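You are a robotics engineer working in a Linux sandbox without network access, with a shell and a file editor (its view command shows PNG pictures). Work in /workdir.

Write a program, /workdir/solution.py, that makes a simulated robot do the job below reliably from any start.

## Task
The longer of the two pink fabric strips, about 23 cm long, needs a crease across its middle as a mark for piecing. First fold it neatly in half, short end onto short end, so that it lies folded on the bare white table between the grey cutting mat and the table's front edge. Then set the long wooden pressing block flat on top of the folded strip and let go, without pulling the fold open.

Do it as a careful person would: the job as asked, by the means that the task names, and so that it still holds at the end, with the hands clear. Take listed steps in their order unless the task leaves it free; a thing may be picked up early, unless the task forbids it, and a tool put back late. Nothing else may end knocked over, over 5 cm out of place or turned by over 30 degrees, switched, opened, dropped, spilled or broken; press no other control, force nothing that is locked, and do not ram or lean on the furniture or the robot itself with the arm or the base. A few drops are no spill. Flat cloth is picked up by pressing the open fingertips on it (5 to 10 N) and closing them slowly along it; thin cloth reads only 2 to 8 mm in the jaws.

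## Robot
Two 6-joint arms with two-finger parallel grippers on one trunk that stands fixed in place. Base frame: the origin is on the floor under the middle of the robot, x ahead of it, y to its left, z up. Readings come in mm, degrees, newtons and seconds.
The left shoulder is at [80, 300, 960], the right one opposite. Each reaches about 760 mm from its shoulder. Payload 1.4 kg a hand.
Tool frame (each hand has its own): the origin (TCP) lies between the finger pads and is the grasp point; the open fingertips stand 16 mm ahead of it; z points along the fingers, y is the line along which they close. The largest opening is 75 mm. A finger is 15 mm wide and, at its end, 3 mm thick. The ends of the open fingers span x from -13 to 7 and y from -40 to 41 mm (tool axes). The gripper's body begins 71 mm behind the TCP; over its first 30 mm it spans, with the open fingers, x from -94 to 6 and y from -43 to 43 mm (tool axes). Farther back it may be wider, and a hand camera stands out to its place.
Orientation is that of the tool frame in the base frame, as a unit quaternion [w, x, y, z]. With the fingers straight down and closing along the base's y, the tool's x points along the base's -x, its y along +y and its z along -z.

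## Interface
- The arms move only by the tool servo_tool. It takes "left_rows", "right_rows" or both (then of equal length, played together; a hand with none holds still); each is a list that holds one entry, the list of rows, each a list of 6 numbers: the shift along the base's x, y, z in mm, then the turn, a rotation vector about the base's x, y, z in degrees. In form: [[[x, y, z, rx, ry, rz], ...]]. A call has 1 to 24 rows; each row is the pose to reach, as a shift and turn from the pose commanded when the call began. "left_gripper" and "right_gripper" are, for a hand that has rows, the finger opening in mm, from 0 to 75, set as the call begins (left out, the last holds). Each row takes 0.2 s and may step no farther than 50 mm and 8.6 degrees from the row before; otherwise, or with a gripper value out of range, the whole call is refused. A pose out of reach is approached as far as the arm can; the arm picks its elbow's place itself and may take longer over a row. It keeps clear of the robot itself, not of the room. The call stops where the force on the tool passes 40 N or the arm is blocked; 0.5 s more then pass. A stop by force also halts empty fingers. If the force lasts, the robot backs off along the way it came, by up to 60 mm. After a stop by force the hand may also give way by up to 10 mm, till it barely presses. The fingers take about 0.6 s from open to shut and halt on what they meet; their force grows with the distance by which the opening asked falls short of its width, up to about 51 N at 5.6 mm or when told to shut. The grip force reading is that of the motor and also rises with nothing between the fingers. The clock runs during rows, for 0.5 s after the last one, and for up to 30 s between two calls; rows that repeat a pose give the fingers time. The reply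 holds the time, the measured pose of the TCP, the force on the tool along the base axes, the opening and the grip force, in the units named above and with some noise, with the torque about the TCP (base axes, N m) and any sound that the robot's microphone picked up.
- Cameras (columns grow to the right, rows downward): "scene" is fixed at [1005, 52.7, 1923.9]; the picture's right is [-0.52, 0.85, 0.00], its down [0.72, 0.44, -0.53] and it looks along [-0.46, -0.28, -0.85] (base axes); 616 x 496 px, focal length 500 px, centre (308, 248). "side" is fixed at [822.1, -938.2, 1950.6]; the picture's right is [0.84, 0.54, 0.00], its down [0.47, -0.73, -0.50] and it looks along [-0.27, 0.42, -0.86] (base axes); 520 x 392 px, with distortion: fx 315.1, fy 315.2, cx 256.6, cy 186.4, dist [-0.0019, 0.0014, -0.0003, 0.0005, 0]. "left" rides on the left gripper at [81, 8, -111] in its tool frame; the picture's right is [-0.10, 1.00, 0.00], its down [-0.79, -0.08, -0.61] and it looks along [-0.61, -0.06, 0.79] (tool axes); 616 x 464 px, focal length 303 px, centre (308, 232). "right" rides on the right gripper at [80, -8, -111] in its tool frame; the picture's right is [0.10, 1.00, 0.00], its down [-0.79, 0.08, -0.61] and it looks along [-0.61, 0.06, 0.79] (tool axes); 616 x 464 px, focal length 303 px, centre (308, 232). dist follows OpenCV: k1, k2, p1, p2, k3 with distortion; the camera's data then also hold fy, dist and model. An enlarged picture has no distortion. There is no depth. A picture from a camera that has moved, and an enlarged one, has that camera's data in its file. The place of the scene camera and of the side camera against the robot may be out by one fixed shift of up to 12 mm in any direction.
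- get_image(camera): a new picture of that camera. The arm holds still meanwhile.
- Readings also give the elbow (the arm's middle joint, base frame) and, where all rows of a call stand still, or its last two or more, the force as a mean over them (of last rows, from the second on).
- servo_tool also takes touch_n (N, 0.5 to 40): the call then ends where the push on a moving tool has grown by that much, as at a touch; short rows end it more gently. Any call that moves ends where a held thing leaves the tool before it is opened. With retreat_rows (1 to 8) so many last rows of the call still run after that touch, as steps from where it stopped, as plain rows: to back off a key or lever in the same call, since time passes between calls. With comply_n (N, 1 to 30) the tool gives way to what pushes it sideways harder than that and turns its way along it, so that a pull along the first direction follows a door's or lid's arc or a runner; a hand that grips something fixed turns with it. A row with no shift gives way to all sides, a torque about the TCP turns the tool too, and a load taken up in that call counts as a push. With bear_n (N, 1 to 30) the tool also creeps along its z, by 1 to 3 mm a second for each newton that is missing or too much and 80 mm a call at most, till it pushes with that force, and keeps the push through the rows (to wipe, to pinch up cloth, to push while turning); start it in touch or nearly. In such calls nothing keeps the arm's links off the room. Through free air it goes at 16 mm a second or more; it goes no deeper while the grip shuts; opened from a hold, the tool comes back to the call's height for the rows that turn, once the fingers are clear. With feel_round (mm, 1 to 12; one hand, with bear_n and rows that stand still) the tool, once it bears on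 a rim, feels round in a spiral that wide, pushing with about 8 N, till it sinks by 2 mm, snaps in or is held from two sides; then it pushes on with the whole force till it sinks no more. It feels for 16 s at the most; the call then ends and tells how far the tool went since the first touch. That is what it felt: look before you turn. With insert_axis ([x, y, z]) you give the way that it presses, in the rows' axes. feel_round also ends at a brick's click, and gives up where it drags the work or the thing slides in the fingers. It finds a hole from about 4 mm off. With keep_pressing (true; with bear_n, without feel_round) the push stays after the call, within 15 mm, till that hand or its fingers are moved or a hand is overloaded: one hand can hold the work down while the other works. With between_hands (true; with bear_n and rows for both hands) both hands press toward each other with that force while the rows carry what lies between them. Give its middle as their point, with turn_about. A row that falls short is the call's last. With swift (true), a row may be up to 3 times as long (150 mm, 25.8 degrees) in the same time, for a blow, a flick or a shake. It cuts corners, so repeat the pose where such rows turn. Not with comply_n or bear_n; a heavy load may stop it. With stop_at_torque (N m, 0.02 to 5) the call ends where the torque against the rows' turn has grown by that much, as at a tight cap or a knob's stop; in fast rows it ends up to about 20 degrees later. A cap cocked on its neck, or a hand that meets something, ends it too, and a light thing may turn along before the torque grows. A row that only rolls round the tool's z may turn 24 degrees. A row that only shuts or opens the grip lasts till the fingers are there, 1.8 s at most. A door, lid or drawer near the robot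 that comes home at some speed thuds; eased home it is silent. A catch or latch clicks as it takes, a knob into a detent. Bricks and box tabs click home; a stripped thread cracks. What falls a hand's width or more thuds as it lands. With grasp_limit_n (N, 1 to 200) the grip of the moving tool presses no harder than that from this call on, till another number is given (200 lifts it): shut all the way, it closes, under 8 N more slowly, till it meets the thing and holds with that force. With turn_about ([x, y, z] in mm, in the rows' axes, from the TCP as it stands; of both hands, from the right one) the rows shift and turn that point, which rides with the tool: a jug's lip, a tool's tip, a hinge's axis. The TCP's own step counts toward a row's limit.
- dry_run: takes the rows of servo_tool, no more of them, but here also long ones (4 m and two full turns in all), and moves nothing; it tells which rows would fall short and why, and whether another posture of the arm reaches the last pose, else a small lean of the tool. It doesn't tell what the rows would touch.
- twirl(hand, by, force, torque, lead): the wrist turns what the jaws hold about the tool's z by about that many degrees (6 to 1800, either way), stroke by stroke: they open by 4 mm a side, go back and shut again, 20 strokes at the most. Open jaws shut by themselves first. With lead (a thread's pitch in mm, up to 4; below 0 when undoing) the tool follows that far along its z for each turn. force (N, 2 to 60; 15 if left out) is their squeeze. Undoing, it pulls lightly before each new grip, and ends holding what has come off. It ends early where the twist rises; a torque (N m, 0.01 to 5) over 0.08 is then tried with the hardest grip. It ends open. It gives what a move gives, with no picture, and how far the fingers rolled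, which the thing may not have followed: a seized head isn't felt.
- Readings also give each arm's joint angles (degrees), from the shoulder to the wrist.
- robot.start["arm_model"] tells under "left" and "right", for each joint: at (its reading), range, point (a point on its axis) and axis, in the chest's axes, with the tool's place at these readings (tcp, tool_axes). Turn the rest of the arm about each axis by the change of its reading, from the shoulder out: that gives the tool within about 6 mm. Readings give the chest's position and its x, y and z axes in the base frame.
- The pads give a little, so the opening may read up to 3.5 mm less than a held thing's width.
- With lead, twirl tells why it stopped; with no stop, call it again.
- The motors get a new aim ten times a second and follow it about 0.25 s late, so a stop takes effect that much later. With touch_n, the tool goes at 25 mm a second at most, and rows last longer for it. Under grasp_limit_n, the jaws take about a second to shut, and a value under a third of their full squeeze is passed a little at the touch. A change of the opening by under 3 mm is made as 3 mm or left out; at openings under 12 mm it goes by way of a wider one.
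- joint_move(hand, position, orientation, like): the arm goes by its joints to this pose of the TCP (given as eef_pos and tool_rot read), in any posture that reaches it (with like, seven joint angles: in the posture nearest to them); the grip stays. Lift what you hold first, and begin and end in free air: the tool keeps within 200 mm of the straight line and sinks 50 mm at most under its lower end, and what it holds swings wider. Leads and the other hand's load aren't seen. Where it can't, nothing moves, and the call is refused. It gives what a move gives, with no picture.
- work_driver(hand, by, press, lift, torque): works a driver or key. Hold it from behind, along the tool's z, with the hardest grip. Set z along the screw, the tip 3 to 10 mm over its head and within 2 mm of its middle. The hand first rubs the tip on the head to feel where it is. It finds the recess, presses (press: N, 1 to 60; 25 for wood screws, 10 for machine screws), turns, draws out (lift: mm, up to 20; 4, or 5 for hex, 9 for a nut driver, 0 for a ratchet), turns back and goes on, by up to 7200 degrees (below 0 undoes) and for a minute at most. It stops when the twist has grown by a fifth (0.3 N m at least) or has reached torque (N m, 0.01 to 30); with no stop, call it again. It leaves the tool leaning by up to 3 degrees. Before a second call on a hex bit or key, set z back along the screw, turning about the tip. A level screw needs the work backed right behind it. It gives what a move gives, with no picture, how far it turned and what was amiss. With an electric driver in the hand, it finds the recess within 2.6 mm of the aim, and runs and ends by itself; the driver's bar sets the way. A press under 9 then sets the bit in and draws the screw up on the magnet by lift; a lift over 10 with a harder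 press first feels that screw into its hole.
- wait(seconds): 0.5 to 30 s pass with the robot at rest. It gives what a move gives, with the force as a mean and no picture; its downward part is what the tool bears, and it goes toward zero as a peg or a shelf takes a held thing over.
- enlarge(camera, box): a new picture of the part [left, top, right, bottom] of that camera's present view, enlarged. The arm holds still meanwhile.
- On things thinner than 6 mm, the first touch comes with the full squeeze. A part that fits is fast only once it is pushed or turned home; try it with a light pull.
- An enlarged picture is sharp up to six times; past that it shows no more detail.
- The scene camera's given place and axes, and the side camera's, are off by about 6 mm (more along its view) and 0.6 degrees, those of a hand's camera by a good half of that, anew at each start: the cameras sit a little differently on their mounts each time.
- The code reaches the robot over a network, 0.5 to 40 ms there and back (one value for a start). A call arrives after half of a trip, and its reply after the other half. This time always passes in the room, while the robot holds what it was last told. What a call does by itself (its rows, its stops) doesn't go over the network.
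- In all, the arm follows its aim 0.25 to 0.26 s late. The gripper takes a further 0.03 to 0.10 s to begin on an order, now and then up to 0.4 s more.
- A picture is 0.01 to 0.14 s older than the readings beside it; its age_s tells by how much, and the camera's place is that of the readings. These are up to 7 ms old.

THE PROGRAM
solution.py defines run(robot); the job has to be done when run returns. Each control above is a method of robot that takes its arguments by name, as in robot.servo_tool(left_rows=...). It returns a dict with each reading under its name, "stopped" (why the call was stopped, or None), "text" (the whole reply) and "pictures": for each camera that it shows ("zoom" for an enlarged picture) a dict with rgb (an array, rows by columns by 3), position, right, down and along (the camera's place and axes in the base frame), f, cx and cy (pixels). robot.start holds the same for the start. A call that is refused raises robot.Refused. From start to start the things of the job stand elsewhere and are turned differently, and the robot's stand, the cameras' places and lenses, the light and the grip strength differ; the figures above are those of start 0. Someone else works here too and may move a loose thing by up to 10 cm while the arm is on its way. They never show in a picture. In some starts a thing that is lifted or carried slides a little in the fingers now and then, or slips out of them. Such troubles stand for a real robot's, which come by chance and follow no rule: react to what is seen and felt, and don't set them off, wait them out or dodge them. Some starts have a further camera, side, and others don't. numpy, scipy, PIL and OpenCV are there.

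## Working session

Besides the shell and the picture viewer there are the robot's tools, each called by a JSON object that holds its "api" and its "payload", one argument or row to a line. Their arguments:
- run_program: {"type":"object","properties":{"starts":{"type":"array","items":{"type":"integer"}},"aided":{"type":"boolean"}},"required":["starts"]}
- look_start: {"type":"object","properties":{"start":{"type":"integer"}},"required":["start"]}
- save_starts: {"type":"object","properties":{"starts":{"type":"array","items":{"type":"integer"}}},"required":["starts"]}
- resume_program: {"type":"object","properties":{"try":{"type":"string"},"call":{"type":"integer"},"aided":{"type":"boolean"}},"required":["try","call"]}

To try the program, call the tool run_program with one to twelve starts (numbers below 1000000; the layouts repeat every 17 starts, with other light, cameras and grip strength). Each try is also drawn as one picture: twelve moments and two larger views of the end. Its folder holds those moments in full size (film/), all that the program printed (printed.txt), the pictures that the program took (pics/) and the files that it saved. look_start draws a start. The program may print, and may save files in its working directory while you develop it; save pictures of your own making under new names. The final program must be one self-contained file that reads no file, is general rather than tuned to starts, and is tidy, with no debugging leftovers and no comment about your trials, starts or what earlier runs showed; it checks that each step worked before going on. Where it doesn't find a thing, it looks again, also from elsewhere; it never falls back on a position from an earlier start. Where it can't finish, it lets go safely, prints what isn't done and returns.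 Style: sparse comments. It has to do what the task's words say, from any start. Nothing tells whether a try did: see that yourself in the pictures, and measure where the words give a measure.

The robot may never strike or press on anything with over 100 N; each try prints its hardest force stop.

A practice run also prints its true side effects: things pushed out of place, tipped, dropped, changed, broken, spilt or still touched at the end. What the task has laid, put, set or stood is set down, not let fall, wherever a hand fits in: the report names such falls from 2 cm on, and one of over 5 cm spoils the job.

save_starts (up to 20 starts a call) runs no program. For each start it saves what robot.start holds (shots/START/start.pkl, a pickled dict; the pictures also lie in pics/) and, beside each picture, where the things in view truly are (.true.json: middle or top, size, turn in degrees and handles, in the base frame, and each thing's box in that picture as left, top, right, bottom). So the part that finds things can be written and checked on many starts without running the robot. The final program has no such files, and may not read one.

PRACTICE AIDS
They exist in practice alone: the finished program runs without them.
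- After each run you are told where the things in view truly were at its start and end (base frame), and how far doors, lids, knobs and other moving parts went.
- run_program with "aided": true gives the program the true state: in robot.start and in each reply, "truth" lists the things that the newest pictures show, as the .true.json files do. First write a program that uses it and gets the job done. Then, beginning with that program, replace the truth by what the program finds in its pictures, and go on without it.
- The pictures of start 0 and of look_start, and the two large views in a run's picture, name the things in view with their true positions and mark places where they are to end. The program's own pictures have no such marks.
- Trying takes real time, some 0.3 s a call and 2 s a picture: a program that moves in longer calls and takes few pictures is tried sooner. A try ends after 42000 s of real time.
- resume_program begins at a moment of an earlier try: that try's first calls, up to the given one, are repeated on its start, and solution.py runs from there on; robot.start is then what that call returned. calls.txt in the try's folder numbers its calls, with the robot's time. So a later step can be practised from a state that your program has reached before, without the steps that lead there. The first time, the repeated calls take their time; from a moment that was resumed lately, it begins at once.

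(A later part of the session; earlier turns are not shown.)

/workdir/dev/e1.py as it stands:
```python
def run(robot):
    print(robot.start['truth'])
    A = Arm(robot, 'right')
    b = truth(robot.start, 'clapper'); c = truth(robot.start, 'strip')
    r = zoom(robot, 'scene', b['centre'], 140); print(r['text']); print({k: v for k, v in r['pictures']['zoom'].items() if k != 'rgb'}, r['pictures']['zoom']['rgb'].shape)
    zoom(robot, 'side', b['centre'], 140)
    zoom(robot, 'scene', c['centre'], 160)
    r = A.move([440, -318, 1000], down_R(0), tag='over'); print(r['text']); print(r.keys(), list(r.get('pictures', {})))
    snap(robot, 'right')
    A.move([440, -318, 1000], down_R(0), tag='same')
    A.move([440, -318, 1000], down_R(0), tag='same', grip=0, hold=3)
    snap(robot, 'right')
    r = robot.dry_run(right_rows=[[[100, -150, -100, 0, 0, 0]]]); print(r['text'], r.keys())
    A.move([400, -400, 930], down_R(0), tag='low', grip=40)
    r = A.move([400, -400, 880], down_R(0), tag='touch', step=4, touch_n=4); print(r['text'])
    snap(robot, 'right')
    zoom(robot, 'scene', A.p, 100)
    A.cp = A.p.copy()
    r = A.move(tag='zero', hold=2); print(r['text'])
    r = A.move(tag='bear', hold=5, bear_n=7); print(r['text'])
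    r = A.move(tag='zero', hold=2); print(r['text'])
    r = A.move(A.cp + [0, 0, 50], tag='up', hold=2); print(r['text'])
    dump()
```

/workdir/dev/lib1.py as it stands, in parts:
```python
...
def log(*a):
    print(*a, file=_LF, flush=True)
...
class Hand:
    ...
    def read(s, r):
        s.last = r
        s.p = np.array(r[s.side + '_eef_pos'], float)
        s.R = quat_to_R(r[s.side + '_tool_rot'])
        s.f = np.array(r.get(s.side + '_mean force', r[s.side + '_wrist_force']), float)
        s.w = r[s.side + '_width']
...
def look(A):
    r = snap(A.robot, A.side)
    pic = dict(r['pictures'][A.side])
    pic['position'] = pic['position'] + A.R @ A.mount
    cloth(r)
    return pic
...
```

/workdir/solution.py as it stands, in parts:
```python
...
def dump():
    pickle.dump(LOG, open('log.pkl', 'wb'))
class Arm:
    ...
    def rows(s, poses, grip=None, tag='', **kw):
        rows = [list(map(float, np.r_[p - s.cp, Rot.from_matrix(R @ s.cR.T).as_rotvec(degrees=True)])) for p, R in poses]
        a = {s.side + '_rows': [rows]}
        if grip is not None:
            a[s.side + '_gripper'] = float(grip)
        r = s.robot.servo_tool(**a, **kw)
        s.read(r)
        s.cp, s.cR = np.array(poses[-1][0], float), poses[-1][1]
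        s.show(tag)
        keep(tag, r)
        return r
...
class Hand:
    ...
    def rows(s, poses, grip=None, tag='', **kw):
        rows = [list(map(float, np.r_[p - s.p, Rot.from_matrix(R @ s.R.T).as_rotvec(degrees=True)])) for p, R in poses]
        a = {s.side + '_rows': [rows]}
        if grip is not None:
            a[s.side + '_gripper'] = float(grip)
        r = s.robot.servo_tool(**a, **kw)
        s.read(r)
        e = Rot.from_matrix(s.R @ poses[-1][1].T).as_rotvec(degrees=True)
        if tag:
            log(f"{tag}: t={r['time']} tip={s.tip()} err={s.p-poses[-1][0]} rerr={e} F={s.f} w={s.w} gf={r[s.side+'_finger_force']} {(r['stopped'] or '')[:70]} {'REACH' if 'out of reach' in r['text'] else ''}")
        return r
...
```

```bash
mkdir -p /workdir/src && cd /workdir && cat > src/10_vision.py <<'EOF'
"""Fold the long pink strip in half and set the wooden pressing block on the fold."""
from collections import namedtuple
from itertools import product

import cv2
import numpy as np
from scipy import ndimage
from scipy.optimize import least_squares
from scipy.spatial.transform import Rotation

STRIP_LENGTH = 230.0
BLOCK_LENGTH, BLOCK_WIDE, BLOCK_NARROW, BLOCK_HEIGHT = 200.0, 68.0, 53.0, 40.0
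TIP = np.array([0.0, 0.0, 16.0])
X, Y, UP = np.eye(3)

Block = namedtuple("Block", "foot yaw score")
Line = namedtuple("Line", "point inward")


class Unfinished(Exception):
    pass


# ---- geometry ----

def unit(v):
    return np.asarray(v, float) / (np.linalg.norm(v) + 1e-12)


def flat(v):
    return np.asarray(v, float) * [1, 1, 0]


def turn(degrees):
    return Rotation.from_rotvec(degrees, degrees=True).as_matrix()


def turn_of(R):
    return Rotation.from_matrix(R).as_rotvec(degrees=True)


def heading(v):
    return np.degrees(np.arctan2(v[1], v[0]))


def direction(yaw):
    return turn(UP * yaw) @ X


def wrap(angle, period=360):
    return (angle + period / 2) % period - period / 2


def tool_axes(yaw, lean, roll=0.0):
    """Fingers down, leaning toward the heading yaw and closing across it."""
    return turn(UP * yaw) @ turn(X * roll) @ turn(-Y * lean) @ np.diag([-1.0, 1.0, -1.0])


def project(pic, points):
    d = np.asarray(points, float) - pic["position"]
    depth = np.maximum(d @ pic["along"], 5.0)
    return np.stack([pic["cx"] + pic["f"] * (d @ pic["right"]) / depth,
                     pic["cy"] + pic["f"] * (d @ pic["down"]) / depth], -1)


def on_plane(pic, uv, z):
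    uv = (np.asarray(uv, float) - [pic["cx"], pic["cy"]]) / pic["f"]
    ray = pic["along"] + uv[..., :1] * pic["right"] + uv[..., 1:] * pic["down"]
    return pic["position"] + ray * (z - pic["position"][2]) / np.minimum(ray[..., 2:], -0.02)


def moved(pic, R=np.eye(3), pivot=np.zeros(3), shift=np.zeros(3)):
    axes = {k: R @ pic[k] for k in ("right", "down", "along")}
    return {**pic, **axes, "position": pivot + R @ (pic["position"] - pivot) + shift}


def hull_gap(points, p, n):
    """Signed distances of border points p, with normals n, from the like-facing sides of a convex hull."""
    poly = points[cv2.convexHull(points.astype(np.float32), returnPoints=False)[:, 0]]
    t = np.roll(poly, -1, 0) - poly
    sides = np.c_[t[:, 1], -t[:, 0]] / (np.linalg.norm(t, axis=1, keepdims=True) + 1e-9)
    gap = p @ sides.T - (sides * poly).sum(1)
    facing = n @ sides.T
    return np.where(facing > np.minimum(0.75, facing.max(1, keepdims=True) - 0.01), gap, -1e9).max(1)


def robust_fit(gaps, sigma, scales=(10, 2, 0.6), start=None):
    """Parameters, each held near zero by its sigma, that bring most gaps to zero."""
    sigma = np.asarray(sigma, float)
    x = np.zeros(len(sigma)) if start is None else start / sigma
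    for scale in scales:
        def residual(x):
            g = gaps(x * sigma)
            return np.r_[np.sign(g) * np.sqrt(np.log1p((g / scale) ** 2)) * np.sqrt(60 / len(g)), x]
        x = least_squares(residual, x, max_nfev=25, ftol=1e-4).x
    return x * sigma


# ---- pictures ----

def balanced(pic):
    """Adds the picture scaled so that the white table reads 1 in each colour."""
    rgb = pic["rgb"].astype(np.float32)
    few = rgb[::4, ::4].reshape(-1, 3)
    white = np.median(few[few.min(1) >= np.percentile(few.min(1), 75)], axis=0)
    return {**pic, "colour": rgb / np.maximum(white, 1)}


def sample(image, uv):
    return ndimage.map_coordinates(image, [uv[..., 1], uv[..., 0]], order=1, mode="nearest")


def pinkness(c):
    return (c[..., 0] + 0.5 * c[..., 2] - 1.5 * c[..., 1]) / (c.sum(-1) + 0.1)


def woodness(c):
    return (c[..., 0] - c[..., 2]) / (c.sum(-1) + 0.1)


def tidy(mask, close):
    mask = cv2.morphologyEx(mask.astype(np.uint8), cv2.MORPH_CLOSE, np.ones((close, close), np.uint8))
    return cv2.morphologyEx(mask, cv2.MORPH_OPEN, np.ones((3, 3), np.uint8)) > 0


def pink_mask(pic):
    c = cv2.GaussianBlur(pic["colour"], (0, 0), 0.8)
    r, g, b = c[..., 0], c[..., 1], c[..., 2]
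    return tidy((pinkness(c) > 0.08) & (b > 0.97 * g) & (r > b) & (r > 0.25), 5)


def wood_mask(pic):
    c = cv2.GaussianBlur(pic["colour"], (0, 0), 0.8)
    r, g, b = c[..., 0], c[..., 1], c[..., 2]
    return tidy((woodness(c) > 0.06) & (g > 1.08 * b) & (r > g) & (b > 0.25 * r) & (r > 0.2), 3)


def blobs(mask, least):
    count, labels, stats, _ = cv2.connectedComponentsWithStats(mask.astype(np.uint8))
    return [labels == k for k in np.argsort(-stats[:, 4]) if k and stats[k, 4] >= least]


def pixels(mask):
    return np.argwhere(mask)[:, ::-1].astype(float)


def filled(pic, points):
    mask = np.zeros(pic["rgb"].shape[:2], np.uint8)
    uv = np.clip(project(pic, points), -5000, 5000)
    cv2.fillConvexPoly(mask, cv2.convexHull(np.round(uv).astype(np.int32)), 1)
    return mask > 0


def outline(pic, mask, tone, brighter):
    """Sub-pixel border points and outward normals of a mask, where nothing dark hides its edge."""
    found = cv2.findContours(mask.astype(np.uint8), cv2.RETR_EXTERNAL, cv2.CHAIN_APPROX_NONE)[0]
    contours = [c[:, 0].astype(float) for c in found if len(c) > 20]
    if not contours:
        return np.zeros((0, 2)), np.zeros((0, 2))
    p = np.vstack(contours)
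    t = np.vstack([np.roll(c, -4, 0) - np.roll(c, 4, 0) for c in contours])
    n = np.c_[-t[:, 1], t[:, 0]] / (np.linalg.norm(t, axis=1, keepdims=True) + 1e-9)
    steps = np.arange(-6, 5.01, 0.5)
    across = p[:, None] + steps[:, None] * n[:, None]
    profile = sample(tone(pic["colour"]), across)
    inner, outer = profile[:, :5].mean(1), profile[:, -4:].mean(1)
    level = (profile - outer[:, None]) / np.maximum(inner - outer, 1e-3)[:, None]
    shift = steps[0] - 0.25 + 0.5 * np.clip((level - 0.3) / 0.4, 0, 1).sum(1)
    light = sample(pic["colour"].mean(2), across)
    keep = (light[:, -6:].min(1) > brighter * np.median(light[:, :5])) & (inner - outer > 0.04) & (abs(shift) < 3.5)
    keep &= (p > 5).all(1) & (p < np.array(mask.shape[::-1]) - 6).all(1)
    return (p + shift[:, None] * n)[keep], n[keep]


def laid_out(pic, p, n, z):
    """Border points and their normals, carried from the picture onto a level plane."""
    points = on_plane(pic, p, z)
    t = on_plane(pic, p + np.c_[-n[:, 1], n[:, 0]], z) - points
    normals = np.c_[t[:, 1], -t[:, 0]] / (np.linalg.norm(t, axis=1, keepdims=True) + 1e-9)
    normals *= np.sign((normals * (on_plane(pic, p + n, z) - points)[:, :2]).sum(1))[:, None]
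    return points[:, :2], normals


# ---- the strip and the table ----

def ends(quad):
    return quad[:2].mean(0), quad[2:].mean(0)


def length_of(quad):
    return np.linalg.norm(np.subtract(*ends(quad)))


def width_of(quad):
    return cv2.contourArea(quad[:, :2].astype(np.float32)) / length_of(quad)


def rectangle(points, z):
    box = cv2.boxPoints(cv2.minAreaRect(points[:, :2].astype(np.float32))).astype(float)
    if np.linalg.norm(box[0] - box[1]) > np.linalg.norm(box[1] - box[2]):
        box = np.roll(box, 1, 0)
    return np.c_[box, np.full(4, z)]


def open_strip(pic):
    """Corners of the long strip lying open on the white table; its length gives its distance."""
    z = pic["position"][2] - 1000
    for blob in blobs(pink_mask(pic), 120):
        box = rectangle(on_plane(pic, pixels(blob), z), z)
        around = ndimage.binary_dilation(blob, iterations=7) & ~ndimage.binary_dilation(blob, iterations=3)
        p, n = outline(pic, blob, pinkness, 0.85)
        if not 2.8 < length_of(box) / width_of(box) < 4.6 or len(p) < 40 or np.median(pic["colour"][around]) < 0.65:
            continue
        p, n = laid_out(pic, p, n, z)
        mm = length_of(box) / STRIP_LENGTH
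        x = robust_fit(lambda x: hull_gap(box[:, :2] + x.reshape(4, 2) * mm, p, n) / mm, [20] * 8, (4, 1))
        quad = box + np.c_[x.reshape(4, 2) * mm, np.zeros(4)]
        good = p[abs(hull_gap(quad[:, :2], p, n)) < 2.5 * mm]
        rim = np.vstack([np.linspace(a, b, 12)[1:-1, :2] for a, b in zip(quad, np.roll(quad, -1, 0))])
        seen = np.linalg.norm(rim[:, None] - good, axis=2).min(1, initial=1e9) < 6 * mm
        if seen.reshape(4, -1).mean(1).min() >= 0.5 and 3.2 < length_of(quad) / width_of(quad) < 4.2:
            return pic["position"] + (quad - pic["position"]) * STRIP_LENGTH / length_of(quad)
    return None


def white_edge(pic, middle, side):
    """The nearest long line, before (side -1) or behind (+1) the middle, at which the white table ends."""
    light = np.log(cv2.GaussianBlur(pic["colour"].min(2), (0, 0), 0.8) + 0.05)
    offsets, along = np.arange(20, 330, 2.0), np.arange(-240, 241, 8.0)
    best = None
    for yaw in np.arange(-12, 12.1, 1):
        out = side * direction(yaw)
        grid = middle + offsets[:, None, None] * out + along[:, None] * direction(yaw + 90)
        values = sample(light, project(pic, grid))
        drop = np.percentile(values[:-5] - values[5:], 30, axis=1) * (np.median(values[:-5], axis=1) > -0.45)
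        k = int(np.argmax(drop > 0.15))
        k += int(np.argmax(drop[k:k + 8]))
        score = drop[k] - offsets[k] / 1000
        if drop[k] > 0.15 and (best is None or score > best[0]):
            best = score, Line(middle + (offsets[k] + 5) * out, -out)
    return best and best[1]


def inside(line, points):
    return (points - line.point) @ line.inward


# ---- the block ----

def block_shape(corner=13.0, edge=5.0):
    points = []
    for (end, width), side in product(((1, BLOCK_WIDE), (-1, BLOCK_NARROW)), (1, -1)):
        for a, (z, inset) in product(np.radians([0, 30, 60, 90]),
                                     ((0, 2), (2, 0), (BLOCK_HEIGHT - edge, 0), (BLOCK_HEIGHT, 0.6 * edge))):
            points.append([end * (BLOCK_LENGTH / 2 - corner + (corner - inset) * np.cos(a)),
                           side * (width / 2 - corner + (corner - inset) * np.sin(a)), z])
    return np.array(points)


BLOCK_SHAPE = block_shape()


def block_points(block):
    return BLOCK_SHAPE @ turn(UP * block.yaw).T + block.foot


def find_block(pic, z, front, z_sigma=0.1, guess=None):
    """The pose of the block on the table at height z that best explains a wood-coloured patch."""
    height, width = pic["rgb"].shape[:2]
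    ground = on_plane(pic, np.stack(np.meshgrid(np.arange(width), np.arange(height)), -1), z)
    over_table = inside(front, ground) > 0
    wood = wood_mask(pic) & over_table
    visible = over_table & (wood | (pic["colour"].max(2) > 0.4))
    best = None
    for blob in blobs(wood, 150)[:5]:
        box = rectangle(on_plane(pic, pixels(blob)[::3], z + BLOCK_HEIGHT / 2), z)
        if not (60 < length_of(box) < 420 and 25 < width_of(box) < 160):
            continue
        p, n = outline(pic, blob, woodness, 0.5)
        keep = sample(over_table.astype(np.float32), p + 3 * n) > 0.9
        p, n = p[keep], n[keep]
        if len(p) < 40:
            continue
        p, n = p[::1 + len(p) // 300], n[::1 + len(p) // 300]
        mm = pic["f"] / np.linalg.norm(box.mean(0) - pic["position"])
        starts = [(box.mean(0), heading(np.subtract(*ends(box))))]
        if guess is not None:
            starts.append((flat(guess.foot) + z * UP, guess.yaw))
        for (foot, yaw), flip in product(starts, (0, 180)):
            def posed(x):
                return Block(foot + x[:3], yaw + flip + x[3], 0)

            def gaps(x):
                return hull_gap(project(pic, block_points(posed(x))), p, n) / mm

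            x = robust_fit(gaps, [80, 80, z_sigma, 30], (12, 3, 1))
            shape = filled(pic, block_points(posed(x)))
            overlap = (shape & blob).sum() / max(((shape & visible & (blob | ~wood)) | blob).sum(), 1)
            score = overlap * np.exp(-(gaps(x) / 3) ** 2).mean()
            if (shape & blob).sum() > 0.3 * shape.sum() and (best is None or score > best.score):
                best = posed(x)._replace(score=score)
    return best if best is not None and best.score > 0.5 else None
EOF
cat > tmp/t6.py <<'EOF'
exec(open('src/10_vision.py').read())
import pickle,json,glob,time,sys
np.set_printoptions(precision=1, suppress=True, linewidth=150)
ids=list(range(20))+list(range(100,140))
out=[];t0=time.time()
for i in ids:
    s=pickle.load(open(f'shots/{i}/start.pkl','rb'))
    T=json.load(open(f'shots/{i}/pics/000_scene.true.json'))['things']
    c=[o for o in T if 'pink' in o['name']]; b=[o for o in T if 'clapper' in o['name']]
    if not c or not b: print(i,'truth missing'); continue
    c,b=c[0],b[0]
    for cam in ('scene','side'):
        if cam not in s['pictures']: print(i,'no side'); continue
        pic=balanced(s['pictures'][cam])
        q=open_strip(pic)
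        if q is None: print(i,cam,'no strip'); continue
        d=q.mean(0)-np.array(c['own_corners']).mean(0)
        f=white_edge(pic,q.mean(0),-1); m=white_edge(pic,q.mean(0),1)
        if f is None or m is None: print(i,cam,'no edge',f,m); continue
        B=find_block(pic,q[0,2],f)
        if B is None: print(i,cam,'no block'); continue
        e=B.foot-d-b['centre']
        row=np.r_[d,width_of(q),(f.point-d)[0],heading(f.inward),(m.point-d)[0],heading(-m.inward),e[:2],wrap(B.yaw-b['yaw'],180),abs(wrap(B.yaw-b['yaw']))>90,B.score*100]
        out.append(row)
        if abs(e[:2]).max()>8 or abs(row[10])>4 or row[11] or abs(row[4]-310)>8 or abs(row[6]-550)>15 or B.score<.7: print(i,cam,row)
out=np.array(out); print(len(out),out.mean(0),out.std(0),time.time()-t0,sep='\n')
EOF
python3 tmp/t6.py
```

```text
0 scene [-12.6 -13.4   0.6  62.3 301.    0.  567.    0.   -3.5   4.9  -0.    0.   85.2]
0 side [ -3.4  13.4 -32.1  61.7 301.    1.  567.    0.   -1.    6.5  -0.3   0.   73.5]
1 side [  6.5  -5.8 -17.9  62.1 301.    0.  567.    0.   -0.2   1.6  -0.6   0.   90.1]
2 scene [-24.1  23.7 -41.9  61.5 297.    0.  567.    0.   -2.    4.8  -0.6   0.   89.8]
3 side [ 16.2 -41.6 -47.9  64.6 293.    0.  569.    0.   -2.9  19.9  -0.3   0.   83.4]
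4 scene no strip
4 side [-12.2 -19.5 -27.7  62.1 299.    0.  567.    0.    2.1   5.   -0.8   0.   87.9]
5 scene [-13.4  16.   -1.6  61.2 301.    1.  565.    0.   -2.3   5.7   0.5   0.   90.2]
6 scene [ -7.8  -8.2 -12.9  63.  301.    0.  567.    0.   -0.5   2.   -0.6   0.   82.9]
6 side [ -4.6   9.1  -7.9  61.8 280.4  -7.  563.    0.   -0.9   4.3   0.2   0.   82. ]
7 scene [ -1.4 -13.5 -12.4  62.4 203.2  -2.  565.    0.    1.5   2.   -0.7   0.   92.6]
7 side [-13.7  13.9 -20.   61.2 303.    1.  567.    0.   -0.8   6.8   0.1   0.   82.8]
8 scene [-16.9  -4.2 -14.8  62.2 301.    0.  565.    0.   -1.6   4.5  -0.5   0.   81.9]
8 side [  8.2 -10.1 -16.1  62.2 303.    0.  567.    0.   -1.8   3.3  -0.9   0.   80.8]
9 scene [  7.4   8.2 -25.6  61.4 303.    1.  567.    1.   -4.6   6.4   0.5   0.   87.3]
9 side [  9.1  -6.3 -24.3  62.2 299.    0.  567.    0.    0.8   3.1   0.6   0.   80.3]
10 scene [  0.2  -2.4 -11.   62.  303.   -1.  567.    0.    1.7   2.8  -0.4   0.   91. ]
10 side [-14.2   3.8 -17.1  62.4 301.    0.  565.    0.   -0.    4.7  -0.5   0.   91.5]
11 scene [ -1.9  -3.7 -23.4  62.2 301.    0.  565.    1.   -2.8   1.9   0.2   0.   91.7]
13 scene no strip
13 side [-17.  -16.2 -18.5  62.1 301.    0.  565.    0.   -1.1   1.3  -0.7   0.   87.7]
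14 side [ -8.9   6.3  -8.7  61.6 299.    0.  567.    0.   -2.    2.9   0.2   0.   86.4]
15 scene [ -8.7  -2.2 -13.7  63.  301.    0.  565.    0.   -0.9   3.2   0.5   0.   90. ]
15 side [  3.1 -10.  -22.   62.  195.2  -2.  567.    0.   -0.8   1.8   1.2   0.   73.4]
16 scene [ -7.  -30.7 -22.2  62.2 215.2  -2.  565.    1.   -3.5   1.9   0.9   0.   77.6]
16 side [  4.4  -4.  -12.8  62.2 301.    0.  567.    0.    0.4   1.    0.    0.   73.9]
17 side no edge None Line(point=array([ 544.1, -307.9,  868.1]), inward=array([-1., -0., -0.]))
18 scene [ 12.8  -8.7  -9.3  62.4 303.    0.  567.    0.   -1.5   1.7  -0.4   0.   86.8]
18 side [ -8.   -9.2 -22.   61.9 301.   -1.  565.    0.    0.6   3.9  -1.    0.   92.3]
101 side [  5.3  -2.2 -21.3  62.1 301.    0.  567.    0.   -0.4   3.3  -1.4   0.   77.3]
102 scene [ 13.6 -20.4 -31.5  62.2 299.    0.  567.    0.    1.8   5.6  -0.5   0.   86. ]
102 side [-15.9  -6.3 -23.8  62.  301.   -1.  567.    0.    0.6   6.3  -0.3   0.   79. ]
103 scene no edge None Line(point=array([ 570.2, -307.5,  847.4]), inward=array([-1., -0., -0.]))
103 side [ 12.7  -8.6 -11.2  61.5 301.    0.  567.    0.   -1.2   3.2  -0.5   0.   84.8]
104 scene [ -4.6  18.  -12.7  61.5 301.    0.  567.    0.   -1.1   2.9  -0.5   0.   82.8]
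105 side no edge None Line(point=array([ 562.5, -308.6,  868.3]), inward=array([-1., -0., -0.]))
106 side [ -4.2 -14.6 -31.7  63.3 299.    0.  567.    0.   -1.8   7.1   0.1   0.   82.1]
107 scene [ -2.2  15.4   0.6  61.3 301.    0.  567.    0.   -1.4   7.5   0.9   0.   72.2]
107 side [-17.1 -10.1 -13.5  61.6 299.    0.  565.    0.   -0.1   4.8   0.1   0.   91.8]
108 side [ -6.9  -5.1  -8.5  61.5 273.1  -2.  563.    0.   -1.5   3.9  -0.8   0.   82.4]
109 side [-12.6  -9.6 -14.5  62.  301.    0.  565.    0.   -0.9   3.   -0.7   0.   84.4]
111 scene [-13.1   4.7 -16.   62.3 301.    0.  567.    0.   -1.3   6.3  -0.    0.   75.7]
111 side no edge None Line(point=array([ 553.8, -315.6,  869.3]), inward=array([-1., -0., -0.]))
112 scene [  1.4  -7.7 -14.9  62.7 301.    0.  567.    0.    1.9   1.7  -0.    0.   87.7]
112 side [ -5.5   6.4 -40.9  62.2 301.    0.  567.    0.    0.8   5.5  -0.7   0.   87.2]
113 scene [-13.5  -8.  -10.9  63.1 301.    0.  565.    0.   -2.5   1.2   0.    0.   92.1]
113 side [  3.  -10.9 -11.6  61.8 301.    0.  565.    1.   -1.8   1.8  -0.4   0.   90.1]
114 side [ -5.5   5.9 -16.4  61.6 301.    0.  565.    0.    0.2   5.7  -0.8   0.   87.6]
115 scene [ -7.9   2.7 -17.2  62.  301.    0.  565.    0.   -1.2   3.3  -0.5   0.   92.7]
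115 side [ 11.4 -37.  -45.4  63.8 295.    0.  569.    0.   -3.9  13.7  -0.5   0.   85.9]
116 scene [ -3.2 -11.2  10.4  62.7 305.    0.  567.    0.   -0.2   0.6  -0.5   0.   81.8]
117 side [ -3.5   7.3  -8.9  62.1 301.    0.  567.    0.   -0.5   4.4   0.3   0.   83.5]
118 scene [-18.6   0.4 -27.5  62.2 303.    0.  567.    0.   -2.    2.2  -0.2   0.   83.4]
118 side [ -7.3  -9.1 -15.9  62.6 191.2  -2.  565.    0.   -0.    1.7  -0.1   0.   78.9]
119 scene [ -9.2 -11.1 -12.7  61.9 301.    0.  565.    1.   -3.8   6.    0.2   0.   91.6]
119 side [ -8.5   4.5  -3.9  61.7 299.    1.  563.    0.   -2.6   6.6   0.2   0.   88.8]
120 scene [ -9.7   3.7 -11.3  62.1 303.    1.  567.    1.   -1.8   2.5   0.2   0.   84.5]
120 side [ -4.5  -2.4 -19.9  62.4 301.    0.  565.    0.   -0.9   3.7  -0.5   0.   91. ]
121 side [  0.4  19.3 -16.1  61.  301.    1.  567.    0.   -1.3   5.1  -1.2   0.   79.8]
122 scene [  7.8 -26.3 -49.9  63.5 299.    0.  569.    0.   -4.3   9.    0.3   0.   87.7]
122 side no strip
123 side [-16.6 -51.1 -63.1  65.3 293.    0.  569.    0.    0.1  24.9  -0.4   0.   79. ]
124 scene [  3.8  -1.7 -21.7  62.8 301.    0.  567.    0.    1.2   2.5   0.1   0.   84.2]
124 side [ -7.4 -14.8 -25.5  61.6 217.2  -2.  565.    0.   -0.7   5.1  -0.2   0.   83.5]
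125 scene [  6.6  -7.3 -44.7  62.6 299.    0.  567.    0.    2.3   4.8  -1.1   0.   82. ]
125 side [-14.6   2.  -19.3  62.  301.    0.  565.    0.   -3.2   3.7  -0.2   0.   81.9]
126 scene [ 10.2  13.8  -7.1  62.4 301.    0.  565.   -1.    2.7   4.   -1.2   0.   83.7]
126 side [ -0.2 -12.1 -14.3  62.2 303.    0.  567.    0.    0.3   2.5  -0.6   0.   81.1]
127 scene [  1.2 -21.3 -10.8  61.7 305.    0.  567.    0.   -0.2   3.3  -1.    0.   78.2]
127 side [-17.3  10.2 -16.3  61.6 299.    0.  567.    0.   -2.9   5.7   0.3   0.   79.5]
128 scene [ -3.6   1.9 -20.1  63.2 301.    1.  565.    1.   -4.2   2.1   0.9   0.   82.4]
128 side [  9.5 -11.3 -19.7  62.2 299.    0.  567.    0.    4.5   3.3   0.2   0.   75.5]
129 side [-12.9   9.2 -17.1  61.6 301.    0.  567.    0.   -1.1   5.6   0.2   0.   81.8]
130 scene [-17.2   0.1 -10.3  63.2 301.    0.  565.    0.   -2.5   1.8  -0.1   0.   90.9]
131 scene no edge None Line(point=array([ 570.1, -255.3,  878.5]), inward=array([-1., -0., -0.]))
132 scene [-15.7 -10.1 -13.9  62.9 301.    0.  565.    0.   -2.9   1.1   0.1   0.   93.1]
132 side [ -2.5  12.3 -13.7  60.8 301.    1.  567.    0.   -0.2   4.5   0.1   0.   83.8]
133 side no strip
134 side [ -4.9  14.2 -14.9  61.4 301.    0.  567.    0.   -0.5   5.1  -0.1   0.   76.5]
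135 side [-11.   -5.5 -19.8  62.3 301.    0.  565.    0.   -1.9   2.   -0.1   0.   82.5]
136 scene [ -9.6  11.7 -24.5  61.7 301.    0.  567.    0.   -0.1   7.   -0.4   0.   89.4]
136 side [ -6.6   6.1   3.5  60.9 303.    0.  565.    0.   -3.    8.8   1.1   0.   84.6]
137 side [ -0.8  11.8 -12.3  61.8 301.    0.  567.    0.    1.    5.2  -0.5   0.   81.6]
138 scene [ -5.8  -0.1  -8.3  62.4 301.    0.  565.    0.   -2.    1.5   0.6   0.   54.3]
138 side [ 11.2 -11.8 -26.7  62.3 299.    0.  567.    0.    1.7   0.6  -0.4   0.   66.7]
139 scene [ -7.6   1.8 -11.   63.2 301.    0.  565.    0.   -0.    3.4  -0.8   0.   86.7]
139 side no strip
110
[ -4.3  -3.  -17.6  62.1 296.7  -0.2 565.8   0.   -0.9   4.   -0.2   0.   84.1]
[ 8.7 13.2 11.7  0.7 20.6  0.9  1.3  0.4  1.8  3.2  0.5  0.   6. ]
22.032174110412598
```

```bash
cd /workdir && python3 - <<'EOF'
s=open('src/10_vision.py').read()
a=s.index('def white_edge'); b=s.index('def inside')
s=s[:a]+'''def white_edge(pic, middle, side):
    """The nearest long line, before (side -1) or behind (+1) the middle, at which the white table ends."""
    c = cv2.GaussianBlur(pic["colour"], (0, 0), 0.8)
    white = np.log(c.min(2) + 0.05) - 3 * abs(woodness(c))
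    white[ndimage.binary_dilation(pink_mask(pic), iterations=2)] = 0
    offsets, along = np.arange(-20, 330, 2.0), np.arange(-260, 261, 8.0)
    best = None
    for yaw in np.arange(-12, 12.1, 1):
        out = side * direction(yaw)
        grid = middle + offsets[:, None, None] * out + along[:, None] * direction(yaw + 90)
        values = sample(white, project(pic, grid))
        drop = np.percentile(values[:-5] - values[5:], 40, axis=1)
        k = int(np.argmax(drop > 0.2))
        k += int(np.argmax(drop[k:k + 8]))
        score = np.clip(values[k] - values[k + 5], 0, 0.4).mean() - offsets[k] / 500
        if drop[k] > 0.2 and (best is None or score > best[0]):
            best = score, Line(middle + (offsets[k] + 5) * out, -out)
    return best and best[1]


'''+s[b:]
open('src/10_vision.py','w').write(s)
t=open('tmp/t6.py').read()
t=t.replace("abs(e[:2]).max()>8 or","abs(e[:2]).max()>12 or").replace("abs(row[4]-310)>8 or abs(row[6]-550)>15","abs(row[4]-300)>8 or abs(row[6]-566)>8 or abs(row[5])>2 or abs(row[7])>2")
open('tmp/t6.py','w').write(t)
EOF
python3 tmp/t6.py
cat > src/20_arm.py <<'EOF'


# ---- the arm ----

class Kinematics:
    def __init__(self, start, side):
        model = start["arm_model"][side]
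        use = [i for i, (low, high) in enumerate(model["range"]) if high > low]
        chest, origin = np.array(start["chest axes"], float), np.array(start["chest position"], float)
        self.rest = np.array(model["at"], float)[use]
        self.low, self.high = np.array(model["range"], float)[use].T
        self.points = np.array(model["point"], float)[use] @ chest + origin
        self.axes = np.array([unit(a) for a in np.array(model["axis"], float)[use] @ chest])
        self.tool = Rotation.from_matrix((np.array(model["tool_axes"], float) @ chest).T).as_matrix()
        self.tip = np.array(model["tcp"], float) @ chest + origin + self.tool @ TIP
        self.base = self.points[0]

    def forward(self, q):
        R, t, points, axes = np.eye(3), np.zeros(3), [], []
        for step, point, axis in zip(turn(self.axes * (q - self.rest)[:, None]), self.points, self.axes):
            points.append(R @ point + t)
            axes.append(R @ axis)
            R, t = R @ step, R @ (point - step @ point) + t
        return R @ self.tip + t, R @ self.tool, np.array(points), np.array(axes)

    def margin(self, tip, axes):
        """Degrees left to the nearest joint limit or the stretched elbow; negative out of reach."""
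        q = self.rest.copy()
        for _ in range(30):
            at, R, points, joint_axes = self.forward(q)
            error = np.r_[tip - at, 200 * np.radians(turn_of(axes @ R.T))]
            if np.linalg.norm(error) < 0.3:
                return min((q - self.low).min(), (self.high - q).min(), q[2] - 22)
            J = np.vstack([np.cross(joint_axes, at - points).T, 200 * joint_axes.T])
            step = np.degrees(np.linalg.solve(J.T @ J + 50 * np.eye(len(q)), J.T @ error))
            q += step * min(1, 25 / abs(step).max())
        return -90.0


class Hand:
    """Moves the point between the fingertips. Orientations are true ones, as far as the camera has shown."""

    def __init__(self, robot, side):
        self.robot, self.side = robot, side
        self.arm = Kinematics(robot.start, side)
        self.mount = None
        self.skew = np.zeros(3)
        self.read(robot.start)
        self.home = self.tip, self.axes
        self.calibrate(robot.start["pictures"].get(side))

    def read(self, reply):
        w, x, y, z = reply[self.side + "_tool_rot"]
        self.rot = Rotation.from_quat([x, y, z, w]).as_matrix()
        self.tcp = np.array(reply[self.side + "_eef_pos"], float)
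        self.tip = self.tcp + self.rot @ TIP
        self.width = reply[self.side + "_width"]
        self.stopped = reply.get("stopped")

    def bearing(self, tip):
        return heading(tip - self.arm.base)

    def error(self, tip):
        """Turn from the read to the true orientation; it swings round with the arm."""
        return turn(turn(UP * self.bearing(tip)) @ self.skew)

    def correct(self, degrees):
        self.skew = turn(-UP * self.bearing(self.tip)) @ turn_of(turn(degrees) @ self.error(self.tip))

    @property
    def axes(self):
        return self.error(self.tip) @ self.rot

    def margin(self, tip, axes):
        return self.arm.margin(tip, self.error(tip).T @ axes)

    def calibrate(self, pic):
        """Finds how the camera sits on its mount from where it sees the two fingertips."""
        if pic is None or self.width < 40:
            return
        corners = np.array([self.tcp + self.rot @ [5.5, s * (self.width / 2 + 1.9), 16] for s in (-1, 1)])
        grey = cv2.GaussianBlur(pic["rgb"].max(2).astype(np.float32), (0, 0), 0.6)
        seen = []
        for u, v in project(pic, corners).astype(int) - 22:
            window = cv2.resize(grey[v:v + 60, u:u + 45], None, fx=4, fy=4, interpolation=cv2.INTER_CUBIC)
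            dark, light = np.percentile(window, [8, 70])
            fingers = [b for b in blobs(window < dark + 0.4 * (light - dark), 500) if b[-1].any()]
            if not fingers or light < 1.6 * dark:
                return
            rows, columns = np.nonzero(fingers[0])
            seen.append([u + columns[rows < rows.min() + 6].mean() / 4 - 0.4, v + rows.min() / 4 - 0.5])
        fit = least_squares(lambda d: np.r_[2 * (project(pic, corners - self.rot @ d) - seen).ravel(), d / 3], np.zeros(3))
        if fit.cost < 20:
            self.mount = fit.x

    def look(self):
        pic = self.robot.get_image(camera=self.side)["pictures"][self.side]
        if self.mount is None:
            self.calibrate(pic)
        if self.mount is not None:
            pic = moved(pic, shift=self.rot @ self.mount)
        return balanced(moved(pic, self.error(self.tip), self.tip))

    def servo(self, rows, grip=None, **options):
        options[self.side + "_rows"] = [np.asarray(rows, float).tolist()]
        if grip is not None:
            options[self.side + "_gripper"] = float(grip)
        self.read(self.robot.servo_tool(**options))

    def move(self, tip, axes=None, step=30.0, grip=None):
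        """One straight move; False if it was stopped."""
        goal = self.rot if axes is None else self.error(tip).T @ axes
        start, rot, swing = self.tip, self.rot, turn_of(goal @ self.rot.T)
        count = int(max(1, np.ceil(np.linalg.norm(tip - start) / step), np.ceil(np.linalg.norm(swing) / min(6, step / 2.5))))
        poses = [(start + (tip - start) * f, turn(swing * f) @ rot) for f in np.arange(1, count + 1) / count]
        last_tcp, last_rot = self.tcp, self.rot
        for i in range(0, count, 24):
            self.servo([np.r_[p - R @ TIP - last_tcp, turn_of(R @ last_rot.T)] for p, R in poses[i:i + 24]], grip)
            if self.stopped:
                return False
            p, last_rot = poses[i:i + 24][-1]
            last_tcp = p - last_rot @ TIP
        return True

    def place(self, tip, axes=None, within=2.0, tries=3, **how):
        """A move, and more for what the soft joints leave over."""
        axes = self.axes if axes is None else axes
        for _ in range(tries):
            if not self.move(tip, axes, **how):
                return False
            if np.linalg.norm(self.tip - tip) < within:
                break
        return True

    def grip(self, width, rows=4, **options):
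        self.servo(np.zeros((rows, 6)), width, **options)

    def pressing(self, force):
        # The arm bends outward under an upward load, so the push is aimed a little inward.
        axis = unit(-UP - 0.3 * direction(self.bearing(self.tip)))
        return {"bear_n": force, "insert_axis": axis.tolist()}

    def land(self, force, lowest):
        """Creeps down until it rests with that force; False if nothing bears it above the lowest height."""
        for _ in range(8):
            height = self.tip[2]
            self.servo(np.zeros((6, 6)), **self.pressing(force))
            if self.tip[2] < lowest:
                return False
            if height - self.tip[2] < 0.6:
                return True
        return False
EOF
cat > src/30_job.py <<'EOF'


# ---- the job ----

PINCH_OPEN = 26.0
PINCH_BEYOND = 4.0
PINCH_LEAN = 12.0
PINCH_ROLL = 1.0
PINCH_FORCE = 7.0
FOLD_LOOP = 8.0
BLOCK_CLEARANCE = 40.0
GRASP_HEIGHT = 13.0
CARRY_HEIGHT = 26.0

Fold = namedtuple("Fold", "middle along overhang sideways")
Grasp = namedtuple("Grasp", "hand yaw lean roll offset")


def gap_between(a, b):
    """Distance on the table between two convex things; negative if they overlap."""
    hulls = [cv2.convexHull(p[:, :2].astype(np.float32)) for p in (a, b)]
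    return min(-cv2.pointPolygonTest(h, tuple(map(float, p)), True) for h, o in (hulls, hulls[::-1]) for p in o[:, 0])


class Job:
    def __init__(self, robot):
        self.robot = robot
        self.hands = {side: Hand(robot, side) for side in ("left", "right")}
        self.cameras = [c for c in ("scene", "side") if c in robot.start["pictures"]]
        self.shifts = {c: np.zeros(3) for c in self.cameras}
        self.hand = self.table = self.strip = self.block = self.front = self.mat = None

    # -- looking --

    def view(self, camera, centre=None, radius=170):
        """A picture from a fixed camera, enlarged round the centre if one is given."""
        if centre is None:
            return balanced(moved(self.robot.get_image(camera=camera)["pictures"][camera], shift=self.shifts[camera]))
        wide = moved(self.robot.start["pictures"][camera], shift=self.shifts[camera])
        height, width = wide["rgb"].shape[:2]
        half = wide["f"] * radius / np.linalg.norm(centre - wide["position"]) * np.array([1, height / width])
        middle = np.clip(project(wide, centre), half, [width, height] - half)
        box = [int(v) for v in np.r_[middle - half, middle + half]]
        return balanced(moved(self.robot.enlarge(camera=camera, box=box)["pictures"]["zoom"], shift=self.shifts[camera]))

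    def survey(self):
        """Finds the strip, the table's height, the bare band and the block."""
        wides, found = {}, {}
        for camera in self.cameras:
            wides[camera] = self.view(camera)
            quad = open_strip(wides[camera])
            if quad is not None:
                close = open_strip(self.view(camera, quad.mean(0), 190))
                found[camera] = quad if close is None else close
        if not found:
            raise Unfinished("the long pink strip was not found")
        # A strip that is partly hidden seems farther away, so the highest estimate is the best.
        self.strip = max(found.values(), key=lambda quad: quad[0, 2])
        self.hand = hand = self.hands["left" if self.strip[:, 1].mean() > 0 else "right"]
        middle = self.strip.mean(0)
        self.hover(hand, middle - 25 * direction(hand.bearing(middle)) + 115 * UP, self.across(self.strip), 18)
        self.fit_strip([30, 30, 30, 3, 3, 3])
        self.table = self.strip[0, 2]
        for camera, quad in found.items():
            seen = on_plane(wides[camera], project(wides[camera], quad), self.table)
            self.shifts[camera] = self.strip.mean(0) - seen.mean(0)
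        views = [moved(wides[c], shift=self.shifts[c]) for c in self.cameras]
        middle = self.strip.mean(0)
        edges = [[e for e in (white_edge(v, middle, side) for v in views) if e] for side in (-1, 1)]
        if not all(edges):
            raise Unfinished("the bare table between the mat and the front edge was not found")
        self.front, self.mat = (min(e, key=lambda line: inside(line, middle)) for e in edges)
        self.block = self.best_block(views)

    def best_block(self, views):
        seen = [b for b in (find_block(v, self.table, self.front) for v in views) if b]
        return max(seen, key=lambda b: b.score, default=None)

    def across(self, quad):
        """Heading across the strip, away from the arm."""
        yaw = heading(np.subtract(*ends(quad))) + 90
        return self.hand.bearing(quad.mean(0)) + wrap(yaw - self.hand.bearing(quad.mean(0)), 180)

    def fit_strip(self, sigma):
        """Updates the strip's place and the hand's true orientation from the open strip's outline."""
        pic, tip = self.hand.look(), self.hand.tip
        expected = project(pic, self.strip.mean(0))
        patches = blobs(pink_mask(pic), 1500)
        if not patches:
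            return False
        p, n = outline(pic, min(patches, key=lambda b: np.linalg.norm(pixels(b).mean(0) - expected)), pinkness, 0.85)
        if len(p) < 100:
            return False

        def gaps(x):
            return hull_gap(project(moved(pic, turn(x[3:]), tip), self.strip + x[:3]), p, n)

        x = robust_fit(gaps, sigma, (10, 2, 0.5))
        if (abs(gaps(x)) < 1.5).mean() < 0.7:
            return False
        self.strip = self.strip + x[:3]
        self.hand.correct(x[3:])
        return True

    def hover(self, hand, tip, yaw, lean, **how):
        """Goes to a point in free air, leaning as much more as the reach needs."""
        lean = next((a for a in np.arange(lean, 55, 4) if hand.margin(tip, tool_axes(yaw, a)) > 4), lean)
        if not hand.move(tip, tool_axes(yaw, lean), **how):
            raise Unfinished("the arm met something on its way")

    # -- folding --

    def pinch(self):
        """Takes the strip's first end: one fingertip stands just beyond it, the other slides the cloth against it."""
        hand = self.hand
        yaw = self.across(self.strip)
        along = unit(np.subtract(*ends(self.strip)[::-1]))
        axes = tool_axes(yaw, PINCH_LEAN, PINCH_ROLL * np.sign(along @ direction(yaw + 90)))

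        def spot():
            return ends(self.strip)[0] + along * (PINCH_OPEN / 2 - PINCH_BEYOND) + 2 * direction(yaw)

        self.hover(hand, spot() + 50 * along + 65 * UP, yaw, PINCH_LEAN, grip=PINCH_OPEN)
        self.fit_strip([30, 30, 4, 1, 1, 2])
        hand.place(spot() + 18 * UP, axes, 3, 2, step=15)
        self.fit_strip([10, 10, 3, 0.7, 0.7, 1])
        hand.place(spot() + 11 * UP, axes, 1.5, 2)
        if not hand.land(PINCH_FORCE, self.strip[0, 2] - 12):
            raise Unfinished("the table was not felt where it was seen")
        self.table = hand.tip[2] - 1.5
        self.strip[:, 2] = self.table
        self.fit_strip([10, 10, 0.3, 0.7, 1, 1])
        off = hand.tip - spot()
        aside = (hand.tip - ends(self.strip)[0]) @ direction(yaw)
        hand.grip(0, 8, **hand.pressing(PINCH_FORCE))
        return aside

    def fit_far_end(self, yaw_sigma):
        """Follows the part of the strip that still lies on the table beyond the hand."""
        pic = self.hand.look()
        near, far = ends(self.strip)
        along = unit(far - near)
        patches = [b for b in blobs(pink_mask(pic), 800) if (b & filled(pic, self.strip)).any()]
        if not patches:
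            return False
        p, n = laid_out(pic, *outline(pic, np.any(patches, axis=0), pinkness, 0.85), self.table)
        keep = (p - self.hand.tip[:2]) @ along[:2] > 10
        p, n = p[keep], n[keep]
        if len(p) < 40:
            return False

        def posed(x):
            return (self.strip - far) @ turn(UP * x[2]).T + far + [x[0], x[1], 0]

        x = robust_fit(lambda x: hull_gap(posed(x)[:, :2], p, n), [40, 40, yaw_sigma], (10, 2, 0.7))
        if (abs(hull_gap(posed(x)[:, :2], p, n)) < 2).mean() < 0.5:
            return False
        self.strip = posed(x)
        return True

    def overhang(self, pic):
        """How far the upper layer will reach past the lower one, judged by where the crease lies."""
        near, far = ends(self.strip)
        along = unit(far - near)
        patch = max(blobs(pink_mask(pic), 800), key=lambda b: (b & filled(pic, self.strip)).sum())
        points = on_plane(pic, pixels(patch), self.table + 5) - far
        points = points[abs(points @ np.cross(along, UP)) < 20]
        return length_of(self.strip) + 2 * np.percentile(points @ along, 0.2) - FOLD_LOOP

    def carry_over(self, aside):
        hand = self.hand

        def pose(short, height):
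            near, far = ends(self.strip)
            yaw = self.across(self.strip)
            return far - short * unit(far - near) + aside * direction(yaw) + height * UP, tool_axes(yaw, PINCH_LEAN)

        hand.move(*pose(length_of(self.strip) - 25, 50), step=8)
        hand.move(*pose(length_of(self.strip) / 2, 88), step=10)
        self.fit_far_end(15)
        hand.move(*pose(55, 42), step=8)
        self.fit_far_end(2)
        short = 28
        for _ in range(4):
            hand.place(*pose(short, 11), 2, 2, step=5)
            over = self.overhang(hand.look())
            if over > -2:
                break
            short = (ends(self.strip)[1] - hand.tip) @ unit(np.subtract(*ends(self.strip)[::-1])) + over
        hand.grip(22)
        hand.move(hand.tip + 60 * UP, step=8)

    def inspect_fold(self):
        hand = self.hand
        near, far = ends(self.strip)
        along, yaw = unit(far - near), self.across(self.strip)
        self.hover(hand, far - 40 * along + 25 * direction(yaw) + 60 * UP, yaw, PINCH_LEAN)
        over = self.overhang(hand.look())
        return Fold(far - along * length_of(self.strip) / 4, along, over, 0)

    def fold_strip(self):
        if self.block is not None:
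            first, second = (np.linalg.norm(e - self.block.foot) for e in ends(self.strip))
            if first < second:
                self.strip = np.roll(self.strip, 2, 0)
        aside = self.pinch()
        if self.hand.width < 0.6:
            raise Unfinished("the strip's end could not be pinched")
        if self.block is not None:
            along = unit(np.subtract(*ends(self.strip)[::-1]))
            points = block_points(self.block)
            drag = next((d for d in range(0, 100, 5) if gap_between(self.strip - (d + 8) * along, points) > BLOCK_CLEARANCE), 100)
            if drag:
                self.hand.move(self.hand.tip + 30 * UP, step=8)
                self.hand.move(self.hand.tip - drag * along, step=8)
                self.strip = self.strip - drag * along
        self.carry_over(aside)
        return self.inspect_fold()

    # -- the block --

    def grasp_pose(self, grasp, block):
        yaw = grasp.yaw + wrap(block.yaw - grasp.yaw, 180)
        tip = block.foot + 4 * direction(block.yaw) + grasp.offset * direction(yaw) + GRASP_HEIGHT * UP
        return tip, tool_axes(yaw, grasp.lean, grasp.roll)

    def set_pose(self, grasp, foot, yaw):
        """The best-reached pose of the hand that holds the block at that place, with its margin."""
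        options = []
        for change, flip in product((0, -6, 6), (0, 180)):
            tip = foot + grasp.offset * direction(yaw + change + flip) + GRASP_HEIGHT * UP
            axes = tool_axes(yaw + change + flip, grasp.lean)
            margin = min(grasp.hand.margin(tip, axes), grasp.hand.margin(tip + 45 * UP, axes))
            if margin > 3:
                options.append((abs(change) + abs(wrap(yaw + flip - grasp.yaw)) / 10, tip, axes))
        return min(options, key=lambda o: o[0])[1:] if options else None

    def plan_grasp(self, hand, block, foot, yaw):
        choices = product((10, 18, 26, 34, 42), (0, -15), (0, 180))
        for lean, offset, flip in sorted(choices, key=lambda c: c[0] + abs(c[1])):
            grasp = Grasp(hand, block.yaw + flip, lean, 0, offset)
            tip, axes = self.grasp_pose(grasp, block)
            poses = (tip, tip + (CARRY_HEIGHT + 8) * UP, tip - axes[:, 2] * 55 / -axes[2, 2])
            if all(hand.margin(p, axes) > 3 for p in poses) and self.set_pose(grasp, foot, yaw):
                return grasp
        return None

    def pick_block(self, grasp):
        hand = grasp.hand

        def above(height):
            tip, axes = self.grasp_pose(grasp, self.block)
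            return tip - axes[:, 2] * height / -axes[2, 2], axes

        hand.move(hand.tip + UP * max(0, self.table + 75 - hand.tip[2]), grip=75)
        hand.move(*above(70))
        for height in (55, 38, 38, 38):
            seen = find_block(hand.look(), self.table, self.front, 2, self.block)
            if seen is None:
                return False
            self.block = seen
            tip, axes = above(height)
            if height < 50 and abs((hand.tip - tip) @ axes[:, 1]) < 1.5 and np.linalg.norm(hand.tip - tip) < 6:
                break
            hand.place(tip, axes, 2, 2, step=12)
        hand.move(*above(18), step=6)
        hand.place(*above(0), 3, 2, step=6)
        hand.grip(0, 6)
        return BLOCK_NARROW - 6 < hand.width < BLOCK_WIDE

    def set_block(self, grasp, foot, yaw):
        hand = grasp.hand
        height = hand.tip[2] - self.table
        hand.place(hand.tip + CARRY_HEIGHT * UP, None, 4, 3, step=6)
        hand.look()
        tip, axes = self.set_pose(grasp, foot, yaw)
        tip = tip + (height - GRASP_HEIGHT) * UP
        hand.place(tip + CARRY_HEIGHT * UP, axes, 3, 3, step=14)
        hand.look()
        hand.place(tip + 12 * UP, axes, 2.5, 2, step=5)
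        hand.land(4, tip[2] - 12)
        hand.look()
        hand.grip(75, 5)
        hand.look()
        hand.move(hand.tip - hand.axes[:, 2] * 75, step=8)
        hand.look()

    def do(self):
        self.survey()
        fold = self.fold_strip()
        yaw = heading(fold.along)
        grasp = self.plan_grasp(self.hand, self.block, fold.middle, yaw)
        if not self.pick_block(grasp):
            raise Unfinished("the block could not be taken")
        self.set_block(grasp, fold.middle, yaw)
        self.hand.move(self.hand.home[0], self.hand.home[1])
        self.best_block([self.view(c, fold.middle) for c in self.cameras])


def run(robot):
    try:
        Job(robot).do()
    except Unfinished as reason:
        print("Not done:", reason)
EOF
cat > dev/overlay.py <<'EOF'


# ======== dev overlay ========
import pickle as _pickle, time as _time, traceback as _tb
np.set_printoptions(precision=1, suppress=True, linewidth=220)
_F = open("log.txt", "w")
_PICS = []
def log(*a):
    print(*a, file=_F, flush=True)
def _short(v):
    if isinstance(v, dict): return "pic"
    if isinstance(v, Hand): return v.side
    if isinstance(v, np.ndarray): return str(v.round(1).tolist()) if v.size <= 12 and v.shape != (3, 3) else "arr"
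    if isinstance(v, (float, np.floating)): return f"{v:.2f}"
    if isinstance(v, (tuple, list)): return "(" + ", ".join(_short(x) for x in v[:8]) + ")"
    return str(v)
def _trace(owner, name, extra=None):
    f = owner[name] if isinstance(owner, dict) else getattr(owner, name, None)
    if f is None: return
    def g(*a, **k):
        r = f(*a, **k)
        log(f"> {name} -> {_short(r)}", extra(*a) if extra else "")
        return r
    if isinstance(owner, dict): owner[name] = g
    else: setattr(owner, name, g)
class _Spy:
    def __init__(s, robot):
        s.r, s.start, s.Refused, s.n, s.seen = robot, robot.start, robot.Refused, 0, {}
    def __getattr__(s, name):
        def call(**k):
            r = getattr(s.r, name)(**k); s.n += 1
            if name == "servo_tool":
                side = "right" if "right_rows" in k else "left"
                rows = k[side + "_rows"][0]
                log(f"  #{s.n} t={r['time']} {side[0]} n={len(rows)} d={np.array(rows[-1])} g={k.get(side + '_gripper')} b={k.get('bear_n')} tcp={r[side + '_eef_pos']} F={r.get(side + '_mean force', r[side + '_wrist_force'])} w={r[side + '_width']}/{r[side + '_finger_force']}",
                    "REACH" if "out of reach" in r["text"] else "", (r["stopped"] or "")[:110])
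            elif name != "wait":
                log(f"  #{s.n} {name} {k.get('camera')}")
            for o in r.get("truth") or []:
                d = (o.get("own_corners"), o["top_z"]) if "pink" in o["name"] else (o["centre"], o["yaw"], o["tilt"]) if "clapper" in o["name"] else None
                if d and s.seen.get(o["name"]) != d:
                    s.seen[o["name"]] = d
                    log("    TRUE", o["name"][:9], str(d).replace(".0", ""))
            return r
        return call
_look = Hand.look
def _look2(self):
    pic = _look(self)
    _PICS.append((self.robot.n, {k: v for k, v in pic.items() if k != "colour"}, self.tip, self.axes, self.width))
    return pic
Hand.look = _look2
for _n in ("find_block", "open_strip", "white_edge"):
    _trace(globals(), _n)
for _n in [n for n in vars(Job) if callable(getattr(Job, n)) and not n.startswith("_") and n not in _QUIET]:
    _trace(Job, _n, (lambda j, *a: f"ends={_short(ends(j.strip))} skew={j.hand.skew} tip={j.hand.tip}") if _n.startswith("fit") or _n == "pinch" else None)
_run = run
def run(robot):
    t = _time.process_time()
    try:
        _run(_Spy(robot))
    finally:
        log("cpu", round(_time.process_time() - t, 1))
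        _pickle.dump(_PICS, open("pics.pkl", "wb"))
EOF
cat > build.sh <<'EOF'
#!/bin/bash
cd /workdir
cat src/*.py > solution.py
if [ "$1" != final ]; then
  echo '_QUIET = ("view", "across", "hover", "grasp_pose", "set_pose", "frame", "in_band", "clearance")' >> solution.py
  cat dev/overlay.py >> solution.py
  [ -n "$1" ] && cat "$1" >> solution.py
fi
python3 -m py_compile solution.py
EOF
chmod +x build.sh; ./build.sh
```

```text
3 side [ 16.2 -41.6 -47.9  64.6 293.    0.  569.    0.   -2.9  19.9  -0.3   0.   83.4]
4 scene no strip
6 side [ -4.6   9.1  -7.9  61.8 280.   -6.  565.    0.   -0.9   4.3   0.2   0.   82. ]
11 scene no block
13 scene no strip
105 side [ -2.5   9.4 -11.7  61.8 159.    0.  565.    0.    1.4   4.5  -0.8   0.   81.6]
115 side [ 11.4 -37.  -45.4  63.8 297.   -1.  569.    0.   -3.9  13.7  -0.5   0.   85.9]
122 side no strip
123 side [-16.6 -51.1 -63.1  65.3 293.    0.  569.    0.    0.1  24.9  -0.4   0.   79. ]
131 scene no edge None Line(point=array([ 570.1, -255.3,  878.5]), inward=array([-1., -0., -0.]))
133 side no strip
138 scene [ -5.8  -0.1  -8.3  62.4 301.    0.  565.    0.   -2.    1.5   0.6   0.   54.3]
139 side no strip
113
[ -4.4  -2.6 -17.5  62.1 300.4  -0.1 565.9  -0.1  -0.9   4.1  -0.2   0.   84.2]
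[ 8.7 13.2 11.6  0.7 13.7  0.9  1.3  0.4  1.9  3.2  0.6  0.   5.7]
21.30357003211975
```

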